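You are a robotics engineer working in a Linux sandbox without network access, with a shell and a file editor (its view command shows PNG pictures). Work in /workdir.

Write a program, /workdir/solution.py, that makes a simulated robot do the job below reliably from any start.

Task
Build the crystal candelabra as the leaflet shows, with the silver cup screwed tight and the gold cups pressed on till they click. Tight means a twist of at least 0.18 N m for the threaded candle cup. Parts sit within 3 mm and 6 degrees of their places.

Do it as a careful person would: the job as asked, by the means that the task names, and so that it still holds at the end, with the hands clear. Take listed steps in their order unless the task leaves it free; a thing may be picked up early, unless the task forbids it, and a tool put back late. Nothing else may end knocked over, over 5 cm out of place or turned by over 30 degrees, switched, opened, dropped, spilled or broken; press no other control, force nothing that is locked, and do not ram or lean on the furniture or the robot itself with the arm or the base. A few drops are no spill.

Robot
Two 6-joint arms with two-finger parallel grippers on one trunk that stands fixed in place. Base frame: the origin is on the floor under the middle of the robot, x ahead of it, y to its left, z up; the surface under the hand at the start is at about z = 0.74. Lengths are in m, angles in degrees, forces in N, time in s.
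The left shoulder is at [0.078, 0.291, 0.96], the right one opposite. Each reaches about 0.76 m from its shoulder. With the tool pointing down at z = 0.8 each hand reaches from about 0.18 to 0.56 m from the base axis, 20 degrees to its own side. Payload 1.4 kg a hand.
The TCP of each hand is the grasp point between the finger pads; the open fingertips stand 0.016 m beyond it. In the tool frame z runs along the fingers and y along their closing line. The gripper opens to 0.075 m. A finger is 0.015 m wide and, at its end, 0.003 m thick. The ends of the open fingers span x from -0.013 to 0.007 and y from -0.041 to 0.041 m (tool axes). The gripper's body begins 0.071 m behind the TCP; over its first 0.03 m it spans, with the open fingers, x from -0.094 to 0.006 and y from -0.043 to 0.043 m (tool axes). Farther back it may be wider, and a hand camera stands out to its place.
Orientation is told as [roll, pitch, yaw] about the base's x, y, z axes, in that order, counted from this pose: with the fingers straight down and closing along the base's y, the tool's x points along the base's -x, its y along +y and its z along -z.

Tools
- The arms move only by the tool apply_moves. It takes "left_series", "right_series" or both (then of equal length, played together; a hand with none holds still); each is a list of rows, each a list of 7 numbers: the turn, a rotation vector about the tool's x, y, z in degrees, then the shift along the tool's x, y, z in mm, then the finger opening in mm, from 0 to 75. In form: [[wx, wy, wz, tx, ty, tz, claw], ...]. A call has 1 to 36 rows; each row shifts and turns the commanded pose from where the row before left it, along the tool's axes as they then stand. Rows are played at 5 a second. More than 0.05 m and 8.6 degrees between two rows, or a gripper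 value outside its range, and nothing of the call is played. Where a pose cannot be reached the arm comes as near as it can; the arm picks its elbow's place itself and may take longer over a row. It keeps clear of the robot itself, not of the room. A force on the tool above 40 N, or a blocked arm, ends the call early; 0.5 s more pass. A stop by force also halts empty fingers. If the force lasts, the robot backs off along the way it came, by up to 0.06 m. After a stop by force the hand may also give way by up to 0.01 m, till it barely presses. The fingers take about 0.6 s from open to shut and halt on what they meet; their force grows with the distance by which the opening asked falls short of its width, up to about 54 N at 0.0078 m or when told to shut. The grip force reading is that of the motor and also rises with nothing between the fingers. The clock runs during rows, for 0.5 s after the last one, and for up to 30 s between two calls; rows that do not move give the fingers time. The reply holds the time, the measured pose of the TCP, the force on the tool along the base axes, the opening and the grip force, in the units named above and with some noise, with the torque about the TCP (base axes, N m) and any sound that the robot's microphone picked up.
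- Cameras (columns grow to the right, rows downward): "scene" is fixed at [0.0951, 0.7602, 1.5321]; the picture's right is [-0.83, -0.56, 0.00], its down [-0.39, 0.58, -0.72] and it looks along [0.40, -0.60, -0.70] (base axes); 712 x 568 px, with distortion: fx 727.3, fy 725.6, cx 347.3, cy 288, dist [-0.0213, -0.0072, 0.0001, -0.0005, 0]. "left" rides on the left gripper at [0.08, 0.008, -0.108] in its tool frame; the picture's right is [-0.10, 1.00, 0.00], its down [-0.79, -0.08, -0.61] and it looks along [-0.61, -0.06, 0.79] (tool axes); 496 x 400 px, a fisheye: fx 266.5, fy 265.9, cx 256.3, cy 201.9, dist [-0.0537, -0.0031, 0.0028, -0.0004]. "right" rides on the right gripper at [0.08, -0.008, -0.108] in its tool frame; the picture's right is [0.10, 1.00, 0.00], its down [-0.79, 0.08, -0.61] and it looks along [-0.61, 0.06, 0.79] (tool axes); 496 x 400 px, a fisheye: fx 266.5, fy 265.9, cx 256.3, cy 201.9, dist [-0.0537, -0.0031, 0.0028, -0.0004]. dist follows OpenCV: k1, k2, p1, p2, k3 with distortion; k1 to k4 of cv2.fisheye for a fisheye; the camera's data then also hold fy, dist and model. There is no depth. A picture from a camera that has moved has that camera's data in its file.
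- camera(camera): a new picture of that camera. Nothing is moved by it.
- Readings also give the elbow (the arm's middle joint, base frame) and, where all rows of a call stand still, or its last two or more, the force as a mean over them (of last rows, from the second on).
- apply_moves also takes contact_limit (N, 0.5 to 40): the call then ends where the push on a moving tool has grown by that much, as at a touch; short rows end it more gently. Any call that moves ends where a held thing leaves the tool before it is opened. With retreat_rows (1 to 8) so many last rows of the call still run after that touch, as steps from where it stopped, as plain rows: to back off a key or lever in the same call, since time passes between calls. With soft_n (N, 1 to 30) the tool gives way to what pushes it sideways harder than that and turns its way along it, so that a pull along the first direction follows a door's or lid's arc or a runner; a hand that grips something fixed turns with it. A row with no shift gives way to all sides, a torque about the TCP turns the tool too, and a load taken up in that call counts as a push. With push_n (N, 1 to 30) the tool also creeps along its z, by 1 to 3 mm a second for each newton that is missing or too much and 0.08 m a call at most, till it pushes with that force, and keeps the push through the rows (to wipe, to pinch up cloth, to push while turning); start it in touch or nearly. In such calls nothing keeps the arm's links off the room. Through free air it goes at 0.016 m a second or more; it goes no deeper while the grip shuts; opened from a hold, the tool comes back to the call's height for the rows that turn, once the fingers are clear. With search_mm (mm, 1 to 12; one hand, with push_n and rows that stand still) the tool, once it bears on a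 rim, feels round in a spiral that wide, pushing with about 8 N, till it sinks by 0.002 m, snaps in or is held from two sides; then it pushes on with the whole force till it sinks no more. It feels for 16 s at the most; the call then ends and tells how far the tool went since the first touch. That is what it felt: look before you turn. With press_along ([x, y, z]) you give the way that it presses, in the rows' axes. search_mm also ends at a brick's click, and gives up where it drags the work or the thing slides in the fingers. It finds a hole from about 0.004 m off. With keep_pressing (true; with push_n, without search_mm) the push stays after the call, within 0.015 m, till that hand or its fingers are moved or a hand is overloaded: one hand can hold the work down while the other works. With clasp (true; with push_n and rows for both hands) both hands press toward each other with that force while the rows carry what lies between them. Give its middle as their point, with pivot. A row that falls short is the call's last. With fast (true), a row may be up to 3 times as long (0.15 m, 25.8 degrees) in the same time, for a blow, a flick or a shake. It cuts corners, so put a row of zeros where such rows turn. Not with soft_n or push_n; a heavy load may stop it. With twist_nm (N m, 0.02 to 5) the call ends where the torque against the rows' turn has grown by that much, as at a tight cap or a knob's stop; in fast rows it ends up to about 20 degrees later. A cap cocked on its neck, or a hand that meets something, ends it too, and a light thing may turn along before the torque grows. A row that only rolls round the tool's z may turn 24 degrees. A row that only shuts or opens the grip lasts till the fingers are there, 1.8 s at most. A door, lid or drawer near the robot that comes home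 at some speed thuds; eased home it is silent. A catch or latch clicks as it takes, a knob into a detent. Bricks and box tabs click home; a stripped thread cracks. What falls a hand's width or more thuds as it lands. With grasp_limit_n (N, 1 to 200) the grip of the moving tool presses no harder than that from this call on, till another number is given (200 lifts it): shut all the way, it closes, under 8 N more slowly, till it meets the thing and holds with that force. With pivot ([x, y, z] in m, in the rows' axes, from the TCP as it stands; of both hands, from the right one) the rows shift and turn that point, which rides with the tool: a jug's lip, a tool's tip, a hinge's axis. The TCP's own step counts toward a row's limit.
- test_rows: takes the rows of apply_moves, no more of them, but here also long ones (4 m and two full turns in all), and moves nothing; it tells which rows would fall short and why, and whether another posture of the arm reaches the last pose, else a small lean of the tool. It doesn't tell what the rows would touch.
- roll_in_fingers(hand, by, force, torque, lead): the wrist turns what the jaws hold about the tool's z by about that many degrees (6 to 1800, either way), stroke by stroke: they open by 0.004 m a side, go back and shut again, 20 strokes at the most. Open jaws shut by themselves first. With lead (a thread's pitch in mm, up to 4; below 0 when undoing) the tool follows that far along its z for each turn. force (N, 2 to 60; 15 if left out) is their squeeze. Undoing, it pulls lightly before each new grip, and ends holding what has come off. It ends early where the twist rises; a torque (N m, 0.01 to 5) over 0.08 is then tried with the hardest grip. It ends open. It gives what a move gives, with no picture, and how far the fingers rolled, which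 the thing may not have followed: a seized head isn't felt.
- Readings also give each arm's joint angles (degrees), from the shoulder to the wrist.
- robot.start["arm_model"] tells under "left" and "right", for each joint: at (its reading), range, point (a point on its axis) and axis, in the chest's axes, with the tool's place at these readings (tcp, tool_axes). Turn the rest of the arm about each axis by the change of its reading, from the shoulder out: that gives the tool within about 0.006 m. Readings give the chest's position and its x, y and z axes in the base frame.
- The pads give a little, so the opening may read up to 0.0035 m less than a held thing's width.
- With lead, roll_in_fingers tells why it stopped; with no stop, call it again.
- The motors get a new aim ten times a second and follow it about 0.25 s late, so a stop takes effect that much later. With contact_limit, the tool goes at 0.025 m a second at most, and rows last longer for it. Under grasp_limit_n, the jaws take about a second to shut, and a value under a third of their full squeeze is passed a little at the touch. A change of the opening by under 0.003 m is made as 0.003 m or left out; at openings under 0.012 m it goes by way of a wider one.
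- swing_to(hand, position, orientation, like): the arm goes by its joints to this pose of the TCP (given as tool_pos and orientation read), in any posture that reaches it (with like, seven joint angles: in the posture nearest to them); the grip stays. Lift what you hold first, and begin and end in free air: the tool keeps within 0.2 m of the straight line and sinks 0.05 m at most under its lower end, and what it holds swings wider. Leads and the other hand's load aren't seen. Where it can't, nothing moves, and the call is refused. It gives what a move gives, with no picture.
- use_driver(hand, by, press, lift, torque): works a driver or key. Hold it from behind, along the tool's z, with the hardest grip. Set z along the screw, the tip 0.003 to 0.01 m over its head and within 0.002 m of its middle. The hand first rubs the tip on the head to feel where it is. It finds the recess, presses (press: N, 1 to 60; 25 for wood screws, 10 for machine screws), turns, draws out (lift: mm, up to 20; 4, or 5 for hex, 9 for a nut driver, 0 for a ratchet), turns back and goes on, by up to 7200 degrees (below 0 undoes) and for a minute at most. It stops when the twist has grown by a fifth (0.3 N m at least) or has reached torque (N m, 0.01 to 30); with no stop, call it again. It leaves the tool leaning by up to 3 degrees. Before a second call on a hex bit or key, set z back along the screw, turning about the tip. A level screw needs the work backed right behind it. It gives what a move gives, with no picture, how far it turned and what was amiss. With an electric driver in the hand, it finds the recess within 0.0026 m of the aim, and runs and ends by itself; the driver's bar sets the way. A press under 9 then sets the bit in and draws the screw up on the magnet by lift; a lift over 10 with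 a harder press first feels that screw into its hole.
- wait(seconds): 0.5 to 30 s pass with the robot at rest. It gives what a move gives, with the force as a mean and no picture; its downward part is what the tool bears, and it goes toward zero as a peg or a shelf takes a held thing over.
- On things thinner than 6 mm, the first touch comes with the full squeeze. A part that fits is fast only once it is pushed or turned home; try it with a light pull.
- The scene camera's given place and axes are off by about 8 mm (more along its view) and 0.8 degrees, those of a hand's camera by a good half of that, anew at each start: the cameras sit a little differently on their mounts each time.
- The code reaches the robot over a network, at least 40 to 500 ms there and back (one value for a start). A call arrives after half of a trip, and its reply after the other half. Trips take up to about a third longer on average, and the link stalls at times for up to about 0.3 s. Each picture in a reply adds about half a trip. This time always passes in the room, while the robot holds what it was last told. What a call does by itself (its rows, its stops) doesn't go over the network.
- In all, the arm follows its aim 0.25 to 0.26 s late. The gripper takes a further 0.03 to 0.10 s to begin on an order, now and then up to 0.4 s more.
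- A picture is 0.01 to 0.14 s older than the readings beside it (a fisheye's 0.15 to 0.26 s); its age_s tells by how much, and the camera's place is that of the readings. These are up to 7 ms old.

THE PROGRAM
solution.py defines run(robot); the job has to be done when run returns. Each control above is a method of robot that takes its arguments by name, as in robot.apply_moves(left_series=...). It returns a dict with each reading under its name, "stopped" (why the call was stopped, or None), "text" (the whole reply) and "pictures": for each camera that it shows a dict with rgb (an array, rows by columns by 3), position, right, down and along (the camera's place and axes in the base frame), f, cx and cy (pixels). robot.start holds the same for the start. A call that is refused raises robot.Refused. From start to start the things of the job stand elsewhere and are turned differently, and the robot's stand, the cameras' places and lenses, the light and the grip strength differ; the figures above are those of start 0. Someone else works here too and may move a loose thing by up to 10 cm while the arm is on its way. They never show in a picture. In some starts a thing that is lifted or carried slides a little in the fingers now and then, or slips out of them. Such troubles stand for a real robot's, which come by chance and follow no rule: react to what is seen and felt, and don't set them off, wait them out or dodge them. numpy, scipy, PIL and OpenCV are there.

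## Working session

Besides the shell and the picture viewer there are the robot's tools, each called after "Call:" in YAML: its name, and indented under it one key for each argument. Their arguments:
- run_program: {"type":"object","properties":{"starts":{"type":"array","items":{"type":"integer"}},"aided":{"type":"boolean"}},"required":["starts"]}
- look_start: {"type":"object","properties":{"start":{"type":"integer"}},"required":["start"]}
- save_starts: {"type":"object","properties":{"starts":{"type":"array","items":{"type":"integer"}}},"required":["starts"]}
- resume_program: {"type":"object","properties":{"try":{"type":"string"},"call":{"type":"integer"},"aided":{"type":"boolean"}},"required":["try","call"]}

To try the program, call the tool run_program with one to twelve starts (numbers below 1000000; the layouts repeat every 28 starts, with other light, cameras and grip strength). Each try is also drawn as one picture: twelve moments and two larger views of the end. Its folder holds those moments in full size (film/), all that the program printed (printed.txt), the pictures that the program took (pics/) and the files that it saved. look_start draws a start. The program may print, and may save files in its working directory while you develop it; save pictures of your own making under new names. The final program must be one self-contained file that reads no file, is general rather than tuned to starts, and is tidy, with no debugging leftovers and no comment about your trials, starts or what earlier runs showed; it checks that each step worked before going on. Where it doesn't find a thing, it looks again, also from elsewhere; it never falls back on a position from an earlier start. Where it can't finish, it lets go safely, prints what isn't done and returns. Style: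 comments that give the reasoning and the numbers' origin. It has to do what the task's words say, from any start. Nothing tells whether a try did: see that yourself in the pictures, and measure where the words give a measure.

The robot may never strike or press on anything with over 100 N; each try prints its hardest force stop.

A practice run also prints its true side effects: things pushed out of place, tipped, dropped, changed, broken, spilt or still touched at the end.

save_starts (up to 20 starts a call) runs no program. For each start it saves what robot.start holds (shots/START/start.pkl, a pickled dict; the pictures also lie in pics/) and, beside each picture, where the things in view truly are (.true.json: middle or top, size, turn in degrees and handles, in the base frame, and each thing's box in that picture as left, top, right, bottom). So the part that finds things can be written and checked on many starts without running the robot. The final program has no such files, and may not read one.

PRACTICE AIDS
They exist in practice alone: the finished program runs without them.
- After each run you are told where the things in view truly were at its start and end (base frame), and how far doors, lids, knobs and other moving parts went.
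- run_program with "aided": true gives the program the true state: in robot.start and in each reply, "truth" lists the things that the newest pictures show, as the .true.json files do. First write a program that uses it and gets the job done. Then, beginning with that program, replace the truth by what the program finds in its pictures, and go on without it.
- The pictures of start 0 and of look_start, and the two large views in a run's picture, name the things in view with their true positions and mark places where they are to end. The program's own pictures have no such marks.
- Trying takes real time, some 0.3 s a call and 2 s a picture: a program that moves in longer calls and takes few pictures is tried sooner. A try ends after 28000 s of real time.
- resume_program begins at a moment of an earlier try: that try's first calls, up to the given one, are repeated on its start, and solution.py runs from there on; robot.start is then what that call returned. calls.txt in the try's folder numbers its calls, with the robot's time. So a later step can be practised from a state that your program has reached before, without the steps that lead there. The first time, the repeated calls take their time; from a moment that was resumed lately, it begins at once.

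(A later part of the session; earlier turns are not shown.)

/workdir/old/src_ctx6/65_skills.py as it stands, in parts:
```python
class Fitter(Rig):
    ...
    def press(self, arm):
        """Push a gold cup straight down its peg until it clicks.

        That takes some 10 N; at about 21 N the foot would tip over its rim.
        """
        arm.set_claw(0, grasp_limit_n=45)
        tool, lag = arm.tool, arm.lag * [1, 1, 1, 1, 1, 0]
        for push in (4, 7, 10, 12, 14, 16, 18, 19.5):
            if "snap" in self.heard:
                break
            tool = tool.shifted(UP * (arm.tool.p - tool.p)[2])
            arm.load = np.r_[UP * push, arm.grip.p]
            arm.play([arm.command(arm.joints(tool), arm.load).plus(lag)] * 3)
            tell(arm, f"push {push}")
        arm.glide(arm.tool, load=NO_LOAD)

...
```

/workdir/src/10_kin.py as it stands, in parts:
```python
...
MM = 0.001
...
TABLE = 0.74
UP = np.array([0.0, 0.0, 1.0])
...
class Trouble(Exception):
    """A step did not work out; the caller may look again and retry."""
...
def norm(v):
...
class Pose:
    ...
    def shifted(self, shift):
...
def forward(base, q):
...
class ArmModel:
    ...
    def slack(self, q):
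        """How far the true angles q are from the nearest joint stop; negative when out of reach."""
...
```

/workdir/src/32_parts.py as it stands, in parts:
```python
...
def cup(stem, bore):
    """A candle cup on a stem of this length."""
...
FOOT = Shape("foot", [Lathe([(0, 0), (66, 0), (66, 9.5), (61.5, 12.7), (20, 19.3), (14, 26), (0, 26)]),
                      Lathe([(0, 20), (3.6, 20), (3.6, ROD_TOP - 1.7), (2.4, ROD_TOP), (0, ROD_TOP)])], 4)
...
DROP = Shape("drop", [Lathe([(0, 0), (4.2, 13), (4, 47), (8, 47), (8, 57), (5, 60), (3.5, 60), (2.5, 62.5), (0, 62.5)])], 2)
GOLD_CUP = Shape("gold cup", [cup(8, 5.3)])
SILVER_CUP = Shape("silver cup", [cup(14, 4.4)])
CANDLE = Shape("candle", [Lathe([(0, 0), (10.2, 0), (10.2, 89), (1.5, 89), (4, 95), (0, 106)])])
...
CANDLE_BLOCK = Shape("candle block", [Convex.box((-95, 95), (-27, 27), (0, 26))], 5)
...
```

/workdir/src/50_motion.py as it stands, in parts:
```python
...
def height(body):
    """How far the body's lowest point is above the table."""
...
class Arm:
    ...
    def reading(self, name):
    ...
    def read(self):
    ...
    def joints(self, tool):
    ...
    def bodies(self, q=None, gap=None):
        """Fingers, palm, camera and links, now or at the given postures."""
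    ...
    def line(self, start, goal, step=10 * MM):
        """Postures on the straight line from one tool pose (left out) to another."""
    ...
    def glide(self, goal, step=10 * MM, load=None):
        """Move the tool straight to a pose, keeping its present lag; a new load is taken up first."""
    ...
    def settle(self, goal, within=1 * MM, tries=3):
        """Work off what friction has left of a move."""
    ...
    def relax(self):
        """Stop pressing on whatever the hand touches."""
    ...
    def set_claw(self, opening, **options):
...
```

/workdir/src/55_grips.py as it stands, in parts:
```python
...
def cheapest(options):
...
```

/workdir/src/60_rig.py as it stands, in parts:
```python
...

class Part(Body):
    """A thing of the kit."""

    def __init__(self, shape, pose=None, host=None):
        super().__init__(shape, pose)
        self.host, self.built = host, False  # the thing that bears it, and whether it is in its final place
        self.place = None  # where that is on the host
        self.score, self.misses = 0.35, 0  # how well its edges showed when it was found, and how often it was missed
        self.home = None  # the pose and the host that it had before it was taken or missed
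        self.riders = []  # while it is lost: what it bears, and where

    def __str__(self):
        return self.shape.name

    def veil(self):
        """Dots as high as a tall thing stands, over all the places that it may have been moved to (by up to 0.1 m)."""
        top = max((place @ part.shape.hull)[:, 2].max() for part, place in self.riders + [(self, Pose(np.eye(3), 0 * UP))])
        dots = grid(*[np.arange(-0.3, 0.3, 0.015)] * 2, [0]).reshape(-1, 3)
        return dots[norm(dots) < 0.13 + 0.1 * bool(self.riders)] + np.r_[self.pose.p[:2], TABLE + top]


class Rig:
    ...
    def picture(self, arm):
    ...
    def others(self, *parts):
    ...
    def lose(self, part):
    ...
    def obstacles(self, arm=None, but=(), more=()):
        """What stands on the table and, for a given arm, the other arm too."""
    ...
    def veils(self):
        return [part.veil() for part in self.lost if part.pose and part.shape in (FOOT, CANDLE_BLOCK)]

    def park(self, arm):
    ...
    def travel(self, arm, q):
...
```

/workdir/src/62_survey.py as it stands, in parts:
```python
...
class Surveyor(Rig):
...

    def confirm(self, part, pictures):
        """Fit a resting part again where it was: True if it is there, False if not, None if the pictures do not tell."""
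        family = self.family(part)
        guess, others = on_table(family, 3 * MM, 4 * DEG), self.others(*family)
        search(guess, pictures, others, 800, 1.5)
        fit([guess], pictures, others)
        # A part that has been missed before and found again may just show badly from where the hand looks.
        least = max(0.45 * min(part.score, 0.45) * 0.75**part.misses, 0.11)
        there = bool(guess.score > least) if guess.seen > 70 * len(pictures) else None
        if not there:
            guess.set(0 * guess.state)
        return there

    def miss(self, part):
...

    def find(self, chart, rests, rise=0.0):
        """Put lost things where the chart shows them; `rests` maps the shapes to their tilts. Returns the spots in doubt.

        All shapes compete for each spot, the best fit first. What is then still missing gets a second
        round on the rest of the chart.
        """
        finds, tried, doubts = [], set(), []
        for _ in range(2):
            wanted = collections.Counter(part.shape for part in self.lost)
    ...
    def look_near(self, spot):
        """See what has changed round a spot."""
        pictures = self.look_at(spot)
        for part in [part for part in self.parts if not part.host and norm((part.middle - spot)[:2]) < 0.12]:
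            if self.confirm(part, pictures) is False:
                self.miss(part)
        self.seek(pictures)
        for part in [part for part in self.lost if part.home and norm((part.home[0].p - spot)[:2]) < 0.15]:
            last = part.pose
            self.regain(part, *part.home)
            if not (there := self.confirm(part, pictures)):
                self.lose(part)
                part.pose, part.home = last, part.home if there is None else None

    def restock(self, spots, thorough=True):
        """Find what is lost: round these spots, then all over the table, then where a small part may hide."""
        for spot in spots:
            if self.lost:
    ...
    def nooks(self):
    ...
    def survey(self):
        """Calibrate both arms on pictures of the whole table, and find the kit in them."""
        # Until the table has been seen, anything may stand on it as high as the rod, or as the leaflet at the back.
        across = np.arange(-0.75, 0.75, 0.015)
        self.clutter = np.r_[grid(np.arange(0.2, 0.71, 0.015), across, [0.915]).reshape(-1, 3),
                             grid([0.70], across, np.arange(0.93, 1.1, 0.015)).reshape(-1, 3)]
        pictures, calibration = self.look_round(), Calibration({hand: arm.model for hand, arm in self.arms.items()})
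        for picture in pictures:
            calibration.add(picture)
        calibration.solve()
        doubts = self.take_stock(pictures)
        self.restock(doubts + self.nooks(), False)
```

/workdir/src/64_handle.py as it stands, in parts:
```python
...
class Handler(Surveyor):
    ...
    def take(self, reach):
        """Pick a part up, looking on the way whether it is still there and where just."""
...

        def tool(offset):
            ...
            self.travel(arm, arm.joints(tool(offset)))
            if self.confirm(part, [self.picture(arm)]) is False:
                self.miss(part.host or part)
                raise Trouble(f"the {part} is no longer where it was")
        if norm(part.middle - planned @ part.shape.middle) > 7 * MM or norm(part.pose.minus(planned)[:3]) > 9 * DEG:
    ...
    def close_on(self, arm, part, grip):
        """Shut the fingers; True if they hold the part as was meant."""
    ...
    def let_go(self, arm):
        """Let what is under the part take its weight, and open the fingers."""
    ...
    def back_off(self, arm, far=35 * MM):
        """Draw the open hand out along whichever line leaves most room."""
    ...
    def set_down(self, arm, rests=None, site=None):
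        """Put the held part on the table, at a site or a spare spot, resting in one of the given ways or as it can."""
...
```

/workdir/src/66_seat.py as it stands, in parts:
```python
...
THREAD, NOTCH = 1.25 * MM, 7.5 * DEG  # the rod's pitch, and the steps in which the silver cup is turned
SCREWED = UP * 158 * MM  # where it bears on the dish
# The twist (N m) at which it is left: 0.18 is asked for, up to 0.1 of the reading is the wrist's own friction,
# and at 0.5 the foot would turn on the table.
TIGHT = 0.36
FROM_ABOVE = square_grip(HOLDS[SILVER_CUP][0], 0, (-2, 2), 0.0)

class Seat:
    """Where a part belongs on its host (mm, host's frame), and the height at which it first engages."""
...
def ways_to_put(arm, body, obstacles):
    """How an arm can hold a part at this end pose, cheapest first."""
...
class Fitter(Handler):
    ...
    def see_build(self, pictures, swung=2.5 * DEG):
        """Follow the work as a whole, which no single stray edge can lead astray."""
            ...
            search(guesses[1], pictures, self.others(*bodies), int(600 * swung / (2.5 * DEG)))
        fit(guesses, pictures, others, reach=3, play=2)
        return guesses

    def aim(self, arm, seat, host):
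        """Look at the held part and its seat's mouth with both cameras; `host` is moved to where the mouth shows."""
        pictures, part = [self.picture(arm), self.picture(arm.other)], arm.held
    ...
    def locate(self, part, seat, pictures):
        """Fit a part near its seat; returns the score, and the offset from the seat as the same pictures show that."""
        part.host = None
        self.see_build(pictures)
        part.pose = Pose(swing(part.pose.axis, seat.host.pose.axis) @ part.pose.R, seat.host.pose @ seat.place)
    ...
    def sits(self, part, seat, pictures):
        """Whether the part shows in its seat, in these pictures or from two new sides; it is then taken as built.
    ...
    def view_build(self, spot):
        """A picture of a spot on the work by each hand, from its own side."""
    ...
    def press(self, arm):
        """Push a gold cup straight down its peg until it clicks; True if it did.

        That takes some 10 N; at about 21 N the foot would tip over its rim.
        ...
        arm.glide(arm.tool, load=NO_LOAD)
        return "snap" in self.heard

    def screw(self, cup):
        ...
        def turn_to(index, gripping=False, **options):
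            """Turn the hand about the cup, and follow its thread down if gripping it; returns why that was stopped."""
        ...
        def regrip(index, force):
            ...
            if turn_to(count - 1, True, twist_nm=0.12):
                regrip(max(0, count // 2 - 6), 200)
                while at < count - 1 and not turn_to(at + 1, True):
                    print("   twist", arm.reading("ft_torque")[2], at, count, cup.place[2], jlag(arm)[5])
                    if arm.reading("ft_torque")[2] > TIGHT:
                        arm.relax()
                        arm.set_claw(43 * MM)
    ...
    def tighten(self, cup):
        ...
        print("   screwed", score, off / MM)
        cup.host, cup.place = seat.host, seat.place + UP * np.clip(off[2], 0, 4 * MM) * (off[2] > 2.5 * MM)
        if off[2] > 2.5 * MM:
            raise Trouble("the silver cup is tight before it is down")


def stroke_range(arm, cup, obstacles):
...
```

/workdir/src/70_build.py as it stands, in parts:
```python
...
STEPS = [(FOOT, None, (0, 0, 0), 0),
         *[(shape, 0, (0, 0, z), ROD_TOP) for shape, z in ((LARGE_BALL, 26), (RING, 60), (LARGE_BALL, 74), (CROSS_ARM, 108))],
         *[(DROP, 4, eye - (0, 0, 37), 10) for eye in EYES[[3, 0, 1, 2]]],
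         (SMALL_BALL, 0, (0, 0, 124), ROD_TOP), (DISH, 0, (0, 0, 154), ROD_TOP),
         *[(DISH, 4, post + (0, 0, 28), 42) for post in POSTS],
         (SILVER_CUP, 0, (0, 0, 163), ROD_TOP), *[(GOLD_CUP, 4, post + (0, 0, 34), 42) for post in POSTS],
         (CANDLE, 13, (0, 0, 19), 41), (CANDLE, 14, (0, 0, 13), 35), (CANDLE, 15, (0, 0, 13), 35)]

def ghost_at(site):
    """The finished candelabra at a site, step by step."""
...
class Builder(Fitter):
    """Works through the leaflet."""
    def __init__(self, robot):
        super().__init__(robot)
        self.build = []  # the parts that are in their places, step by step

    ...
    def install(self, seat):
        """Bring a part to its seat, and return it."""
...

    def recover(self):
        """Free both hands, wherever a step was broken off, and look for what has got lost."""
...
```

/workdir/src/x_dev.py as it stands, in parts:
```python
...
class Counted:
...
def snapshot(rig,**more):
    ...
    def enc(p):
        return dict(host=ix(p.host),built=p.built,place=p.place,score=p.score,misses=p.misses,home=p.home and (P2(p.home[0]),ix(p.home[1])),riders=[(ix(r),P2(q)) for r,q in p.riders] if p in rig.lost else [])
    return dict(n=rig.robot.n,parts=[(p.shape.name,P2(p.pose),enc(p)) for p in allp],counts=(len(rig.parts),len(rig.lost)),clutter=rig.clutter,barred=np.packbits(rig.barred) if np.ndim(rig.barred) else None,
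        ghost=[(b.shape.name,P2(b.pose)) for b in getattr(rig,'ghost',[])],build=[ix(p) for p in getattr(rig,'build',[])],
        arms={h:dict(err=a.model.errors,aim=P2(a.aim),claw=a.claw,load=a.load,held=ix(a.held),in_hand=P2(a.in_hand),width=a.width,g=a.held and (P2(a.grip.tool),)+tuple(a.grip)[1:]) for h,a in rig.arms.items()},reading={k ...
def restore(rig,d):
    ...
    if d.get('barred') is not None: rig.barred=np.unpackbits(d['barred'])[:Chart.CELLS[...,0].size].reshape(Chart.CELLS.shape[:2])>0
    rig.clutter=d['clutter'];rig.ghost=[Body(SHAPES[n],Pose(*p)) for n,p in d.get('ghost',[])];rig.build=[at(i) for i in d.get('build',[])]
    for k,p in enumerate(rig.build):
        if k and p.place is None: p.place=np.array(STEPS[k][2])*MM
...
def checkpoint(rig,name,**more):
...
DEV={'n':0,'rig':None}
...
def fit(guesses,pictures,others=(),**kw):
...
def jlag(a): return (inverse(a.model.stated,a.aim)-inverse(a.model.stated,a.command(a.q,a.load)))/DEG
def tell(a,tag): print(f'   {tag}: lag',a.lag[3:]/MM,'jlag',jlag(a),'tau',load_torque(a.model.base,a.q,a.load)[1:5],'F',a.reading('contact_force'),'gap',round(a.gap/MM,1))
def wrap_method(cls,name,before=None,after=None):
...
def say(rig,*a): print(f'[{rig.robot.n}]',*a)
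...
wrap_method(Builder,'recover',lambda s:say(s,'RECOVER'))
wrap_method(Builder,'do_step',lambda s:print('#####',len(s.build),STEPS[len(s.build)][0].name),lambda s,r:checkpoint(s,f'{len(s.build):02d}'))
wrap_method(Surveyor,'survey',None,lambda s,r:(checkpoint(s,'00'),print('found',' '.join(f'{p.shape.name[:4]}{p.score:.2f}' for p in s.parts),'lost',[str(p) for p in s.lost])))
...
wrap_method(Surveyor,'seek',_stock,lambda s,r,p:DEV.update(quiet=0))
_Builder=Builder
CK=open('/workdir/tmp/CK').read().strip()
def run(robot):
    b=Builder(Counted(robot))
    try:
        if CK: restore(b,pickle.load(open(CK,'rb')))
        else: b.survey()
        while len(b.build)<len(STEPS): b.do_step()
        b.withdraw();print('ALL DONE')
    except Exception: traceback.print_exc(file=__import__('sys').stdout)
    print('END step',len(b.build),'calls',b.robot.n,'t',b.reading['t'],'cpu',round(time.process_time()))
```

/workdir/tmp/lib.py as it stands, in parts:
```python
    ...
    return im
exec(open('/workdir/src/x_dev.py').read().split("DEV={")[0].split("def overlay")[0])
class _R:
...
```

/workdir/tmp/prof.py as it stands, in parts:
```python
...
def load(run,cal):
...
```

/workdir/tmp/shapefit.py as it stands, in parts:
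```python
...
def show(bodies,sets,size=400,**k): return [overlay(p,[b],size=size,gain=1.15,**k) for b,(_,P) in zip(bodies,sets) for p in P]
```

View /workdir/runs/037_start0/film.png

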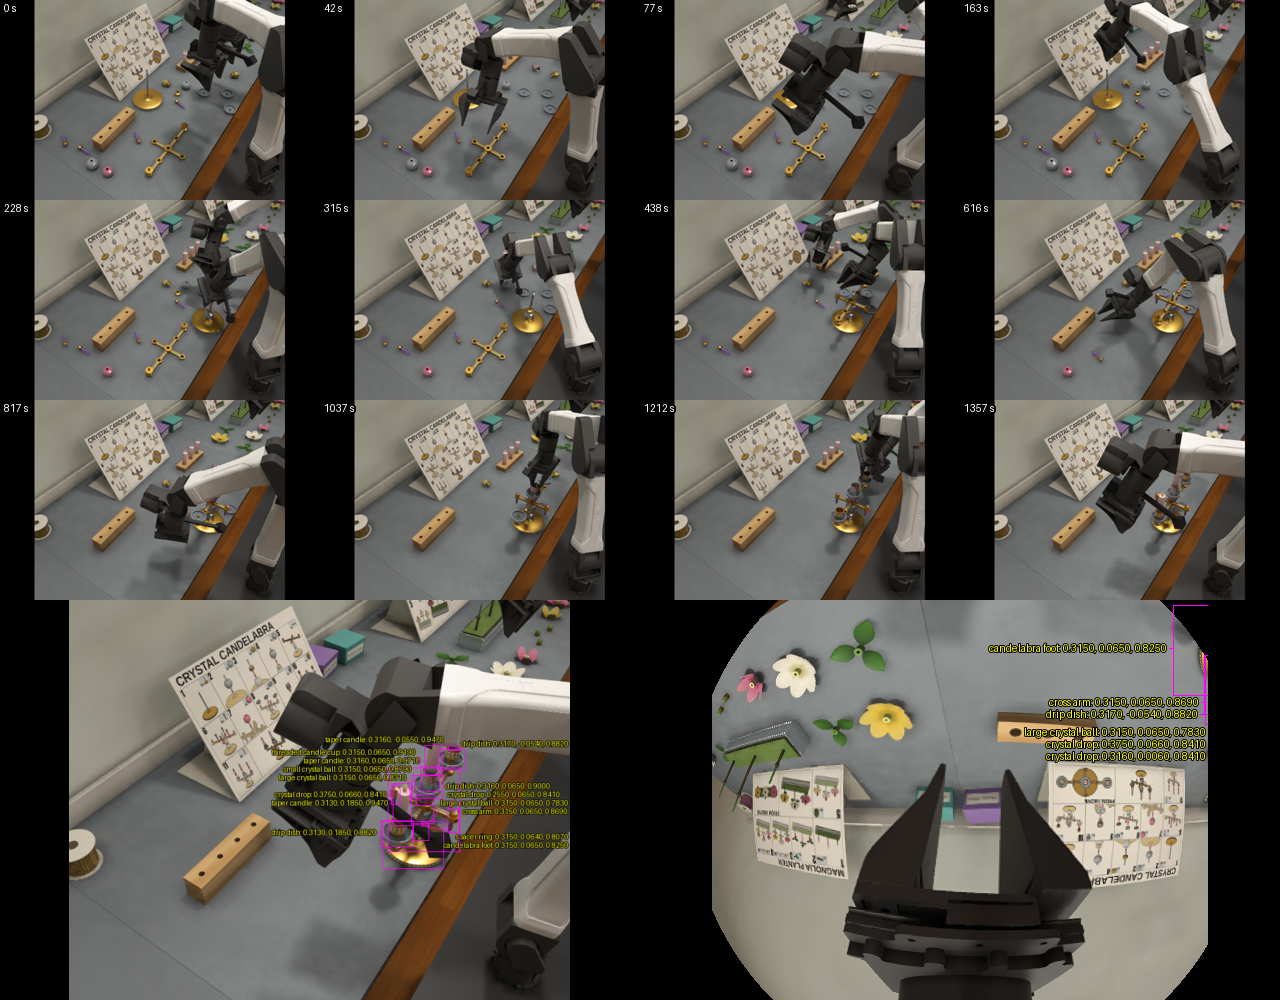

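```bash
cd /workdir; python3 - <<'E'
p='src/60_rig.py';s=open(p).read()
s=s.replace('''        self.place = None  # where that is on the host
''','''        self.place, self.fast = None, False  # where that is on the host, and whether it is pressed or screwed on
''')
s=s.replace("part.shape in (FOOT, CANDLE_BLOCK)]","part.shape in TALL]")
s=s.replace('''class Part(Body):''','''TALL = (FOOT, CANDLE_BLOCK)  # what an arm could run into if it had been moved


class Part(Body):''')
open(p,'w').write(s)

p='src/62_survey.py';s=open(p).read()
s=s.replace('''    def confirm(self, part, pictures):''','''    def confirm(self, part, pictures, edge=70):''')
s=s.replace("guess.seen > 70 * len(pictures)","guess.seen > edge * len(pictures)")
s=s.replace('''        """Fit a resting part again where it was: True if it is there, False if not, None if the pictures do not tell."""
''','''        """Fit a resting part again where it was: True if it is there, False if not, None if too few pixels of edge show."""
''')
s=s.replace('''    def find(self, chart''','''    def mind_tall(self, pictures):
        """Miss the tall things that these pictures show to be gone; returns them."""
        gone = [part for part in self.parts if part.shape in TALL and not part.built and self.confirm(part, pictures, 200) is False]
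        for part in gone:
            self.miss(part)
        return gone

    def find(self, chart''')
s=s.replace('''                part.pose, part.home = last, part.home if there is None else None
''','''                part.pose, part.home = last, part.home if there is None else None
        for part in [part for part in self.parts if part.host and not part.built and norm((part.middle - spot)[:2]) < 0.12]:
            if self.confirm(part, pictures) is False:
                self.miss(part)
''')
s=s.replace('''        self.restock(doubts + self.nooks(), False)''','''        moved = [part.middle for part in self.mind_tall(pictures[-8:])]  # the chart goes by the majority of the pictures
        self.restock(moved + doubts + self.nooks(), bool(self.veils()))''')
open(p,'w').write(s)

p='src/64_handle.py';s=open(p).read()
s=s.replace('''            if self.confirm(part, [self.picture(arm)]) is False:
                self.miss(part.host or part)
''','''            pictures = [self.picture(arm)]
            if self.mind_tall(pictures):
                raise Trouble("something tall has been moved")
            if self.confirm(part, pictures) is False:
                self.miss(part.host or part)
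''')
open(p,'w').write(s)

p='src/66_seat.py';s=open(p).read()
s=s.replace('''        fit(guesses, pictures, others, reach=3, play=2)
        return guesses
''','''        fit(guesses, pictures, others, reach=3, play=2)
        if guesses[0].seen > 400 and max(guess.score for guess in guesses) < 0.12:
            self.miss(whole[0])
            raise Trouble("the work is no longer where it was")
''')
s=s.replace('''                regrip(max(0, count // 2 - 6), 200)
                while at < count - 1 and not turn_to(at + 1, True):
                    print("   twist", arm.reading("ft_torque")[2], at, count, cup.place[2], jlag(arm)[5])
                    if arm.reading("ft_torque")[2] > TIGHT:
''','''                regrip(max(0, count // 2 - 8), 200)
                twists = [0]
                while at < count - 1 and not turn_to(at + 1, True):
                    twists.append(arm.reading("ft_torque")[2])
                    print("   twist", arm.reading("ft_torque")[2], at, count, cup.place[2], jlag(arm)[5])
                    if min(twists[-2:]) > TIGHT:
''')
s=s.replace('''SCREWED = UP * 158 * MM  # where it bears on the dish
# The twist (N m) at which it is left: 0.18 is asked for, up to 0.1 of the reading is the wrist's own friction,
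# and at 0.5 the foot would turn on the table.
TIGHT = 0.36
''','''SCREWED = UP * 158.5 * MM  # where it bears on the dish
# The twist (N m) that has to be read at two notches in a row: 0.18 is asked for, and the joints' friction
# adds 0.1 or so. At 0.5 the foot turns on the table, which spares the thread.
TIGHT = 0.33
''')
s=s.replace('''            raise Trouble("the silver cup is tight before it is down")
''','''            raise Trouble("the silver cup is tight before it is down")
        cup.fast = True
''')
s=s.replace('''        """Push a gold cup straight down its peg until it clicks; True if it did.
''','''        """Push a gold cup straight down its peg until it clicks.
''')
s=s.replace('''        return "snap" in self.heard
''','''        arm.held.fast = "snap" in self.heard

    def press_again(self, cup):
        """Take a new grip on a gold cup that sits on its peg, and press it."""
        self.see_build(self.view_build(cup.middle))
        puts = [put for arm in self.arms.values() for put in ways_to_put(arm, cup, self.obstacles(but=[cup]))]
        if not (put := cheapest(puts)):
            raise Trouble("no hand has room to press the gold cup")
        arm, self.heard = put.arm, ""
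        arm.claw = put.opening
        self.travel(arm, arm.joints(put.tool.shifted(put.way)))
        arm.glide(put.tool, 6 * MM)
        arm.settle(put.tool, 1.2 * MM)
        if self.close_on(arm, cup, put.grip):
            self.press(arm)
        self.let_go(arm)
        self.back_off(arm)
        if not cup.fast:
            raise Trouble("the gold cup does not click")
''')
open(p,'w').write(s)

p='src/70_build.py';s=open(p).read()
s=s.replace("post + (0, 0, 34), 42)","post + (0, 0, 33), 42)")
a=s.index('    def recover(self)')
s=s[:a]+'''    def free_hands(self):
        """Set down or let go what the hands hold, wherever a step was broken off."""
        for arm in sorted(self.arms.values(), key=lambda arm: bool(arm.held)):
            arm.relax()
            if arm.held and not arm.held.built:
                self.set_down(arm)
            elif arm.held or not arm.claw:
                arm.held = None
                arm.set_claw(min(max(arm.gap, arm.width or 0) + 12 * MM, 75 * MM))
                self.back_off(arm)

    def recover(self):
        """Lift the hands over whatever may have been moved, free them, and look for what has got lost."""
        for arm in self.arms.values():
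            for veil in self.veils():
                under = veil[0, 2] + 25 * MM - TABLE - min(height(body) for body in arm.bodies() + [arm.held] if body)
                if under > 0 and norm(veil - arm.tool.p).min() < 0.15:
                    q = arm.line(arm.tool, arm.tool.shifted(UP * under))
                    arm.glide(forward(arm.model.base, q[max(0, np.argmin(np.r_[arm.model.slack(q) > 0, False]) - 1)]))
        self.free_hands()
        self.restock([part.middle for part in self.lost if part.pose], thorough=bool(self.veils()))

    def insist(self, action, *arguments, tries=7):
        """Do something; when it goes wrong, tidy up and begin it again."""
        for attempt in range(tries):
            try:
                if attempt:
                    self.recover()
                return action(*arguments)
            except MISHAPS as trouble:
                print(f"Trouble: {trouble}.")
        raise Trouble(f"{tries} tries have failed")

    def seat(self, step):
        shape, host, place, top = STEPS[step]
        return Seat(shape, self.build[host], place, top)

    def do_step(self, step):
        if not step:
            self.build[step] = self.insist(self.place_foot)
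            return
        part = self.insist(lambda: self.install(self.seat(step)))
        if part.shape is SILVER_CUP:
            self.insist(self.tighten, part)
        if part.shape is GOLD_CUP and not part.fast:
            self.insist(self.press_again, part, tries=3)
        self.build[step] = part

    def inspect(self):
        """Look the finished work over; a drop or a candle that has been knocked out since counts as not done."""
        pictures = self.view_build(self.build[4].middle)
        for step, part in list(self.build.items()):
            if part.shape in (DROP, CANDLE) and not self.sits(part, self.seat(step), pictures):
                del self.build[step]
                self.lose(part)

    def assemble(self):
        for _ in range(2):
            for step in range(len(STEPS)):
                if step not in self.build:
                    self.do_step(step)
            self.insist(self.inspect, tries=2)
            if len(self.build) == len(STEPS):
                break

    def withdraw(self):
        self.free_hands()
        for arm in self.arms.values():
            self.park(arm)


def run(robot):
    builder = Builder(robot)
    for stage in (lambda: (builder.survey(), builder.assemble()), builder.withdraw):
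        try:
            stage()
        except MISHAPS as trouble:
            print(f"Giving up: {trouble}.")
    undone = collections.Counter(shape.name for step, (shape, *_) in enumerate(STEPS) if step not in builder.build)
    print("Not done: " + ", ".join(f"{count} x {name}" for name, count in undone.items()) if undone else "The candelabra is built.")
'''
s=s.replace("        self.build = []  # the parts that are in their places, step by step","        self.build = {}  # for each step that is done, its part")
s=s.replace('''def ghost_at(site):''','''# What a step may fail with: besides a Trouble, geometry that has no solution shows as one of the others.
MISHAPS = (Trouble, ValueError, IndexError, cv2.error)


def ghost_at(site):''')
open(p,'w').write(s)

p='src/66_seat.py';s=open(p).read()
s=s.replace('''        part.host = None
        self.see_build(pictures)''','''        part.host, part.built = None, False
        self.see_build(pictures)''')
s=s.replace('''        cup.host, cup.place = seat.host, seat.place + UP''','''        cup.host, cup.built, cup.place = seat.host, True, seat.place + UP''')
open(p,'w').write(s)

p='src/x_dev.py';s=open(p).read()
s=s.replace("place=p.place,","place=p.place,fast=p.fast,")
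s=s.replace("build=[ix(p) for p in getattr(rig,'build',[])]","build={k:ix(p) for k,p in getattr(rig,'build',{}).items()}")
s=s.replace("rig.build=[at(i) for i in d.get('build',[])]","B=d.get('build',[]);rig.build={k:at(i) for k,i in (B.items() if isinstance(B,dict) else enumerate(B))}")
s=s.replace("for k,p in enumerate(rig.build):","for k,p in rig.build.items():")
s=s.replace("wrap_method(Builder,'do_step',lambda s:print('#####',len(s.build),STEPS[len(s.build)][0].name),lambda s,r:checkpoint(s,f'{len(s.build):02d}'))","wrap_method(Builder,'do_step',lambda s,k:print('#####',k,STEPS[k][0].name),lambda s,r,k:checkpoint(s,f'{k+1:02d}'))\nwrap_method(Builder,'inspect',lambda s:say(s,'INSPECT'))")
a=s.index("_Builder=Builder")
s=s[:a]+'''CK=open('/workdir/tmp/CK').read().strip()
import builtins,sys
NOTES=[]
def print(*a,**k):
    t=' '.join(map(str,a))
    if t.startswith(('Trouble','Giving up')):
        NOTES.append(f'@{DEV["b"].robot.n}/s{len(DEV["b"].build)} '+t.replace('Trouble: ',''))
        e=sys.exc_info()[1]
        if e and not isinstance(e,Trouble): traceback.print_exc(file=sys.stdout)
    builtins.print(*a,**k)
_run,_init,_survey=run,Builder.__init__,Builder.survey
def _i(s,robot): _init(s,robot);DEV['b']=s
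Builder.__init__=_i
if CK: Builder.survey=lambda s:restore(s,pickle.load(open(CK,'rb')))
def run(robot):
    try: _run(Counted(robot))
    except Exception: traceback.print_exc(file=sys.stdout)
    b=DEV['b']
    builtins.print(('.'*99+'\\n')*30)
    builtins.print('END steps',len(b.build),'calls',b.robot.n,'t',b.reading['t'],'cpu',round(time.process_time()),'\\n'+'\\n'.join(NOTES[:14]))
'''
open(p,'w').write(s)
E
sed -i "s/    builtins.print(('.'\*99+'\\\\n')\*30)/    builtins.print(' '*3000)/" src/x_dev.py; tail -8 src/x_dev.py; : > tmp/CK; tmp/build.sh src/x_dev.py
```

```text
Builder.__init__=_i
if CK: Builder.survey=lambda s:restore(s,pickle.load(open(CK,'rb')))
def run(robot):
    try: _run(Counted(robot))
    except Exception: traceback.print_exc(file=sys.stdout)
    b=DEV['b']
    builtins.print(' '*3000)
    builtins.print('END steps',len(b.build),'calls',b.robot.n,'t',b.reading['t'],'cpu',round(time.process_time()),'\n'+'\n'.join(NOTES[:14]))
```

Call:
run_program:
  starts: [1,2,3,4]

```text
start 1: the program ran to its end; ended at 1562 s after 827 calls; force stops 0; side effects: none; picture: runs/038_start1/film.png
truly, at the start (base frame, m): candelabra foot middle [0.508, 0.027, 0.825], turned -95.0 degrees; large crystal ball middle [0.645, 0.146, 0.757], turned -31.0 degrees; spacer ring middle [0.353, -0.027, 0.747], turned 65.0 degrees; large crystal ball middle [0.397, 0.055, 0.757], turned 87.0 degrees; cross arm middle [0.366, 0.286, 0.761], turned 76.0 degrees; small crystal ball middle [0.515, 0.273, 0.755], turned -24.0 degrees; drip dish middle [0.54, -0.105, 0.746], turned 180.0 degrees; drip dish middle [0.418, -0.307, 0.746], turned 49.0 degrees; drip dish middle [0.329, -0.27, 0.746], turned 23.0 degrees; taper candle middle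 [0.64, -0.11, 0.798], turned -93.0 degrees; taper candle middle [0.637, -0.172, 0.798], turned -93.0 degrees; taper candle middle [0.634, -0.234, 0.798], turned -93.0 degrees; crystal drop middle [0.699, 0.472, 0.746], turned 75.0 degrees; crystal drop middle [0.646, 0.072, 0.746], turned -92.0 degrees; crystal drop middle [0.618, 0.47, 0.746], turned 40.0 degrees; crystal drop middle [0.558, 0.147, 0.746], turned 102.0 degrees
truly, at the end (base frame, m): candelabra foot middle [0.385, 0.081, 0.825], turned -76.0 degrees; large crystal ball middle [0.385, 0.08, 0.831], turned -65.0 degrees; spacer ring middle [0.385, 0.081, 0.807], turned 84.0 degrees; large crystal ball middle [0.385, 0.081, 0.783], turned 112.0 degrees; cross arm middle [0.384, 0.08, 0.869], turned 87.0 degrees; small crystal ball middle [0.385, 0.08, 0.879], turned -57.0 degrees; drip dish middle [0.391, 0.2, 0.882], turned -161.0 degrees; drip dish middle [0.385, 0.08, 0.9], turned 92.0 degrees; drip dish middle [0.378, -0.039, 0.882], turned 41.0 degrees; taper candle middle [0.377, -0.039, 0.947], turned -69.0 degrees; taper candle middle [0.392, 0.2, 0.947], turned -40.0 degrees; taper candle middle [0.385, 0.08, 0.971], turned -50.0 degrees; crystal drop middle [0.381, 0.02, 0.841], turned 33.0 degrees; crystal drop middle [0.445, 0.076, 0.841], turned -37.0 degrees; crystal drop middle [0.324, 0.083, 0.841], turned 18.0 degrees; crystal drop middle [0.387, 0.139, 0.841], turned -23.0 degrees
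                                                                                                                                                                                                                                                                                                                                                                                                                                                                                                                                                                                                                                                                                                                                                                                                                                                                                                                                                                                                                                                                                                                                                                                                                                                                                                                                                                                                                                                                                                                                                                                                                                                                                                                                                                                                                                                                                                                                                                                                                                                                                                                                                                                                                                                                                                                                                                    
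END steps 19 calls 827 t 1562.0 cpu 287 
@238/s5 no free way for the right arm.
@530/s13 the silver cup slipped out of the right hand.
@571/s13 out of reach of the left arm.
@661/s14 the gold cup is no longer where it was.

start 2: the program ran to its end; ended at 1413 s after 760 calls; force stops 0; side effects: none; picture: runs/038_start2/film.png
truly, at the start (base frame, m): candelabra foot middle [0.499, 0.034, 0.825], turned -89.0 degrees; large crystal ball middle [0.477, 0.41, 0.757], turned 70.0 degrees; spacer ring middle [0.605, 0.095, 0.747], turned -36.0 degrees; large crystal ball middle [0.41, 0.486, 0.757], turned 16.0 degrees; cross arm middle [0.316, 0.297, 0.761], turned 104.0 degrees; small crystal ball middle [0.604, 0.0, 0.755], turned 9.0 degrees; drip dish middle [0.464, -0.134, 0.746], turned 164.0 degrees; drip dish middle [0.35, -0.269, 0.746], turned 104.0 degrees; drip dish middle [0.322, 0.036, 0.746], turned 151.0 degrees; taper candle middle [0.565, -0.178, 0.798], turned -90.0 degrees; taper candle middle [0.565, -0.24, 0.798], turned -90.0 degrees; taper candle middle [0.565, -0.302, 0.798], turned -90.0 degrees; crystal drop middle [0.679, 0.487, 0.746], turned 9.0 degrees; crystal drop middle [0.453, 0.221, 0.746], turned 155.0 degrees; crystal drop middle [0.565, 0.156, 0.746], turned -126.0 degrees; crystal drop middle [0.497, 0.309, 0.746], turned 135.0 degrees
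truly, at the end (base frame, m): candelabra foot middle [0.313, -0.007, 0.825], turned -71.0 degrees; large crystal ball middle [0.313, -0.007, 0.783], turned -1.0 degrees; spacer ring middle [0.313, -0.007, 0.807], turned -82.0 degrees; large crystal ball middle [0.313, -0.008, 0.831], turned -65.0 degrees; cross arm middle [0.313, -0.007, 0.869], turned 87.0 degrees; small crystal ball middle [0.313, -0.006, 0.879], turned -23.0 degrees; drip dish middle [0.313, -0.007, 0.9], turned -169.0 degrees; drip dish middle [0.308, -0.127, 0.882], turned 123.0 degrees; drip dish middle [0.319, 0.112, 0.882], turned 165.0 degrees; taper candle middle [0.307, -0.127, 0.947], turned -61.0 degrees; taper candle middle [0.319, 0.112, 0.947], turned -30.0 degrees; taper candle middle [0.313, -0.006, 0.971], turned -39.0 degrees; crystal drop middle [0.253, -0.004, 0.841], turned 127.0 degrees; crystal drop middle [0.373, -0.009, 0.841], turned 64.0 degrees; crystal drop middle [0.316, 0.053, 0.841], turned -59.0 degrees; crystal drop middle [0.311, -0.066, 0.841], turned -54.0 degrees
                                                                                                                                                                                                                                                                                                                                                                                                                                                                                                                                                                                                                                                                                                                                                                                                                                                                                                                                                                                                                                                                                                                                                                                                                                                                                                                                                             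                                                                                                                                                                                                                                                                                                                                                                                                                                                                                                                                                                                                                                                                                                                                                                                                                                                                                                                                                                                                                                                                                                                                                      
END steps 19 calls 760 t 1412.4 cpu 206 
@208/s4 no free way for the right arm.

start 3: the program ran to its end; ended at 1380 s after 792 calls; force stops 0; side effects: none; picture: runs/038_start3/film.png
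truly, at the start (base frame, m): candelabra foot middle [0.536, 0.137, 0.825], turned 96.0 degrees; large crystal ball middle [0.619, 0.374, 0.757], turned 0.0 degrees; spacer ring middle [0.467, -0.06, 0.747], turned -99.0 degrees; large crystal ball middle [0.447, 0.292, 0.757], turned -43.0 degrees; cross arm middle [0.314, 0.305, 0.761], turned -96.0 degrees; small crystal ball middle [0.652, 0.462, 0.755], turned -165.0 degrees; drip dish middle [0.36, -0.111, 0.746], turned 100.0 degrees; drip dish middle [0.358, -0.198, 0.746], turned 17.0 degrees; drip dish middle [0.563, -0.019, 0.746], turned -77.0 degrees; taper candle middle [0.511, -0.13, 0.798], turned -92.0 degrees; taper candle middle [0.509, -0.192, 0.798], turned -92.0 degrees; taper candle middle [0.507, -0.254, 0.798], turned -92.0 degrees; crystal drop middle [0.599, 0.437, 0.746], turned -45.0 degrees; crystal drop middle [0.61, 0.307, 0.746], turned -58.0 degrees; crystal drop middle [0.463, 0.401, 0.746], turned -4.0 degrees; crystal drop middle [0.5, 0.442, 0.746], turned 167.0 degrees
truly, at the end (base frame, m): candelabra foot middle [0.398, 0.126, 0.825], turned 68.0 degrees; large crystal ball middle [0.398, 0.126, 0.831], turned -29.0 degrees; spacer ring middle [0.398, 0.125, 0.807], turned -80.0 degrees; large crystal ball middle [0.398, 0.125, 0.783], turned -72.0 degrees; cross arm middle [0.397, 0.126, 0.869], turned -95.0 degrees; small crystal ball middle [0.398, 0.126, 0.879], turned 174.0 degrees; drip dish middle [0.408, 0.246, 0.882], turned 141.0 degrees; drip dish middle [0.398, 0.125, 0.9], turned 47.0 degrees; drip dish middle [0.387, 0.006, 0.882], turned -68.0 degrees; taper candle middle [0.408, 0.246, 0.947], turned -40.0 degrees; taper candle middle [0.387, 0.006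, 0.947], turned -80.0 degrees; taper candle middle [0.398, 0.126, 0.971], turned -41.0 degrees; crystal drop middle [0.392, 0.067, 0.841], turned 151.0 degrees; crystal drop middle [0.403, 0.185, 0.841], turned -32.0 degrees; crystal drop middle [0.457, 0.12, 0.841], turned 64.0 degrees; crystal drop middle [0.338, 0.131, 0.841], turned 116.0 degrees
                                                                                                                                                                                                                                                                                                                                                                                                                                                                                                                                                                                                                                                                                                                                                                                                                                                                                                                                                                                                                                                                                                                                                                                                                                                                                                                                                                                                                                                                                                                                                                                                                                                                                                                                                                                                                                                                                                                                                                                                                                                                                                                              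                                                                                                                                                                                                                                                                                                                                                                          
END steps 19 calls 792 t 1379.8 cpu 208 
@410/s10 the drip dish is no longer where it was.

start 4: the program ran to its end; ended at 1507 s after 776 calls; force stops 0; side effects: none; picture: runs/038_start4/film.png
truly, at the start (base frame, m): candelabra foot middle [0.366, -0.279, 0.825], turned 167.0 degrees; large crystal ball middle [0.568, 0.563, 0.757], turned -99.0 degrees; spacer ring middle [0.607, 0.362, 0.747], turned -150.0 degrees; large crystal ball middle [0.668, 0.451, 0.757], turned -7.0 degrees; cross arm middle [0.361, 0.326, 0.761], turned -93.0 degrees; small crystal ball middle [0.346, 0.503, 0.755], turned -156.0 degrees; drip dish middle [0.359, 0.081, 0.746], turned -15.0 degrees; drip dish middle [0.213, 0.189, 0.746], turned 133.0 degrees; drip dish middle [0.262, -0.146, 0.746], turned -154.0 degrees; taper candle middle [0.453, -0.019, 0.798], turned -82.0 degrees; taper candle middle [0.462, -0.08, 0.798], turned -82.0 degrees; taper candle middle [0.471, -0.142, 0.798], turned -82.0 degrees; crystal drop middle [0.41, 0.541, 0.746], turned 16.0 degrees; crystal drop middle [0.486, 0.071, 0.746], turned 49.0 degrees; crystal drop middle [0.628, 0.255, 0.746], turned 175.0 degrees; crystal drop middle [0.592, 0.149, 0.746], turned 0.0 degrees
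truly, at the end (base frame, m): candelabra foot middle [0.326, 0.11, 0.825], turned -154.0 degrees; large crystal ball middle [0.325, 0.11, 0.783], turned -169.0 degrees; spacer ring middle [0.325, 0.11, 0.807], turned 179.0 degrees; large crystal ball middle [0.326, 0.109, 0.831], turned -23.0 degrees; cross arm middle [0.326, 0.11, 0.869], turned -91.0 degrees; small crystal ball middle [0.325, 0.109, 0.879], turned 154.0 degrees; drip dish middle [0.327, 0.23, 0.882], turned 24.0 degrees; drip dish middle [0.323, -0.009, 0.882], turned 49.0 degrees; drip dish middle [0.326, 0.11, 0.9], turned -116.0 degrees; taper candle middle [0.324, -0.01, 0.947], turned -70.0 degrees; taper candle middle [0.328, 0.23, 0.947], turned -45.0 degrees; taper candle middle [0.325, 0.109, 0.971], turned -40.0 degrees; crystal drop middle [0.384, 0.109, 0.841], turned 75.0 degrees; crystal drop middle [0.327, 0.17, 0.841], turned -49.0 degrees; crystal drop middle [0.265, 0.112, 0.841], turned 15.0 degrees; crystal drop middle [0.324, 0.051, 0.841], turned 56.0 degrees
                                                                                                                                                                                                                                                                                                                                                                                                                                                                                                                                                                                                                                                                                                                                                                                                                                                                                                                                                                                                                                                                                                                                                                                                                                                                                                                                                                                 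                                                                                                                                                                                                                                                                                                                                                                                                                                                                                                                                                                                                                                                                                                                                                                                                                                                                                                                                                                                                              
END steps 19 calls 776 t 1507.3 cpu 279 
@211/s3 the large ball is no longer where it was.
@338/s7 the drop does not lie quite as was thought.
@418/s9 the small ball slipped out of the left hand.
```

```bash
cd /workdir/runs; ls 038_start1 038_start1/film; for s in 1 2 3 4; do echo == $s; grep -E "twist|screwed|snap|heard|stopped" 038_start$s/printed.txt | cut -c1-150; done
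```

```text
038_start1:
calls.txt
ck_00.pkl
ck_01.pkl
ck_02.pkl
ck_03.pkl
ck_04.pkl
ck_05.pkl
ck_06.pkl
ck_07.pkl
ck_08.pkl
ck_09.pkl
ck_10.pkl
ck_11.pkl
ck_12.pkl
ck_13.pkl
ck_14.pkl
ck_15.pkl
ck_16.pkl
ck_17.pkl
ck_18.pkl
ck_19.pkl
dbg
film
film.png
pics
printed.txt
raw
solution.py

038_start1/film:
00_0s.png
01_39s.png
02_90s.png
03_163s.png
04_239s.png
05_367s.png
06_528s.png
07_807s.png
08_949s.png
09_1118s.png
10_1380s.png
11_1562s.png
== 1
   [529] apply_moves: stopped in row 6 (right hand): the held thing left the tool; the commanded pose is now the measured one
   [642] apply_moves: stopped in row 25 (left hand): the torque grew by the amount asked; the commanded pose is now the measured one
   twist 0.15 9 32 0.15914583333333338 1.7085345066123434
   twist 0.19 10 32 0.1591197916666667 2.3178457240525656
   twist 0.25 11 32 0.15909375000000003 2.281316442937344
   twist 0.33 12 32 0.15906770833333336 3.017130706060618
   twist 0.44 13 32 0.1590416666666667 3.813581621095386
   twist 0.56 14 32 0.15901562500000002 4.070536516466136
   screwed 0.44135182742697904 [0.18 0.43 0.64]
   [692] apply_moves: heard: snap
   [741] apply_moves: heard: snap
== 2
   [141] apply_moves: heard: thud
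   [557] apply_moves: stopped in row 7 (left hand): the held thing left the tool; the commanded pose is now the measured one
   twist 0.08 9 32 0.1596145833333334 1.4125179414741387
   twist 0.06 10 32 0.15958854166666672 0.8784118934478388
   twist 0.03 11 32 0.15956250000000005 0.97205536762716
   twist 0.03 12 32 0.15953645833333338 1.1371333255890332
   twist 0.09 13 32 0.1595104166666667 0.7876002948490755
   twist 0.07 14 32 0.15948437500000004 0.8542498279424682
   twist 0.09 15 32 0.15945833333333337 0.7498519606149396
   twist 0.05 16 32 0.1594322916666667 0.9314192593576024
   twist 0.01 17 32 0.15940625000000003 0.7887996160849537
   twist 0.0 18 32 0.15938020833333336 0.7787291718599416
   twist 0.06 19 32 0.15935416666666669 0.9069322365311474
   twist 0.02 20 32 0.15932812500000001 0.7673793810665201
   twist 0.01 21 32 0.15930208333333334 0.8090507827431936
   twist 0.02 22 32 0.15927604166666667 0.8645193772649512
   twist 0.01 23 32 0.15925 0.5388117924045361
   twist -0.01 24 32 0.15922395833333333 0.6429910875400281
   twist 0.02 25 32 0.15919791666666666 0.9218164073982912
   twist -0.01 26 32 0.159171875 0.5507022216675561
   twist 0.0 27 32 0.15914583333333332 0.40773803734864267
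   twist 0.06 28 32 0.15911979166666665 0.5787073088608828
   twist 0.04 29 32 0.15909374999999998 0.7229978267876567
   twist -0.04 30 32 0.1590677083333333 0.9312704291253886
   twist 0.03 31 32 0.15904166666666664 0.8414213131378794
   [587] apply_moves: stopped in row 19 (left hand): the torque grew by the amount asked; the commanded pose is now the measured one
   twist 0.18 9 32 0.15857291666666662 2.3473401176375703
   twist 0.21 10 32 0.15854687499999995 3.075565774621625
   twist 0.37 11 32 0.15852083333333328 3.341020899513708
   twist 0.48 12 32 0.1585 4.19396537978189
   screwed 0.49525467265081885 [-0.07 -0.12  0.56]
   [633] apply_moves: heard: snap
   [675] apply_moves: heard: snap
== 3
   [563] apply_moves: stopped in row 25 (left hand): the torque grew by the amount asked; the commanded pose is now the measured one
   twist 0.06 9 32 0.15914583333333338 1.5662921849728277
   twist 0.11 10 32 0.1591197916666667 1.789956342958856
   twist 0.13 11 32 0.15909375000000003 1.9488160431373414
   twist 0.21 12 32 0.15906770833333336 2.1084175092120008
   twist 0.26 13 32 0.1590416666666667 2.437886735741119
   twist 0.37 14 32 0.15901562500000002 3.055688341319526
   twist 0.46 15 32 0.15898958333333335 3.3584519621327176
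   screwed 0.4075235824295923 [0.05 0.07 0.36]
   [637] apply_moves: heard: snap
   [680] apply_moves: heard: snap
== 4
   [417] apply_moves: stopped in row 12 (left hand): the held thing left the tool; the commanded pose is now the measured one
   [600] apply_moves: stopped in row 24 (left hand): the torque grew by the amount asked; the commanded pose is now the measured one
   twist 0.16 9 32 0.15917187500000005 1.9198659037890473
   twist 0.16 10 32 0.15914583333333338 2.047087572366592
   twist 0.25 11 32 0.1591197916666667 2.424629639940335
   twist 0.37 12 32 0.15909375000000003 2.930717619077609
   twist 0.49 13 32 0.15906770833333336 3.5485519614430436
   screwed 0.46250407540291283 [ 0.04 -0.05  0.51]
   [645] apply_moves: heard: snap
   [689] apply_moves: heard: snap
```

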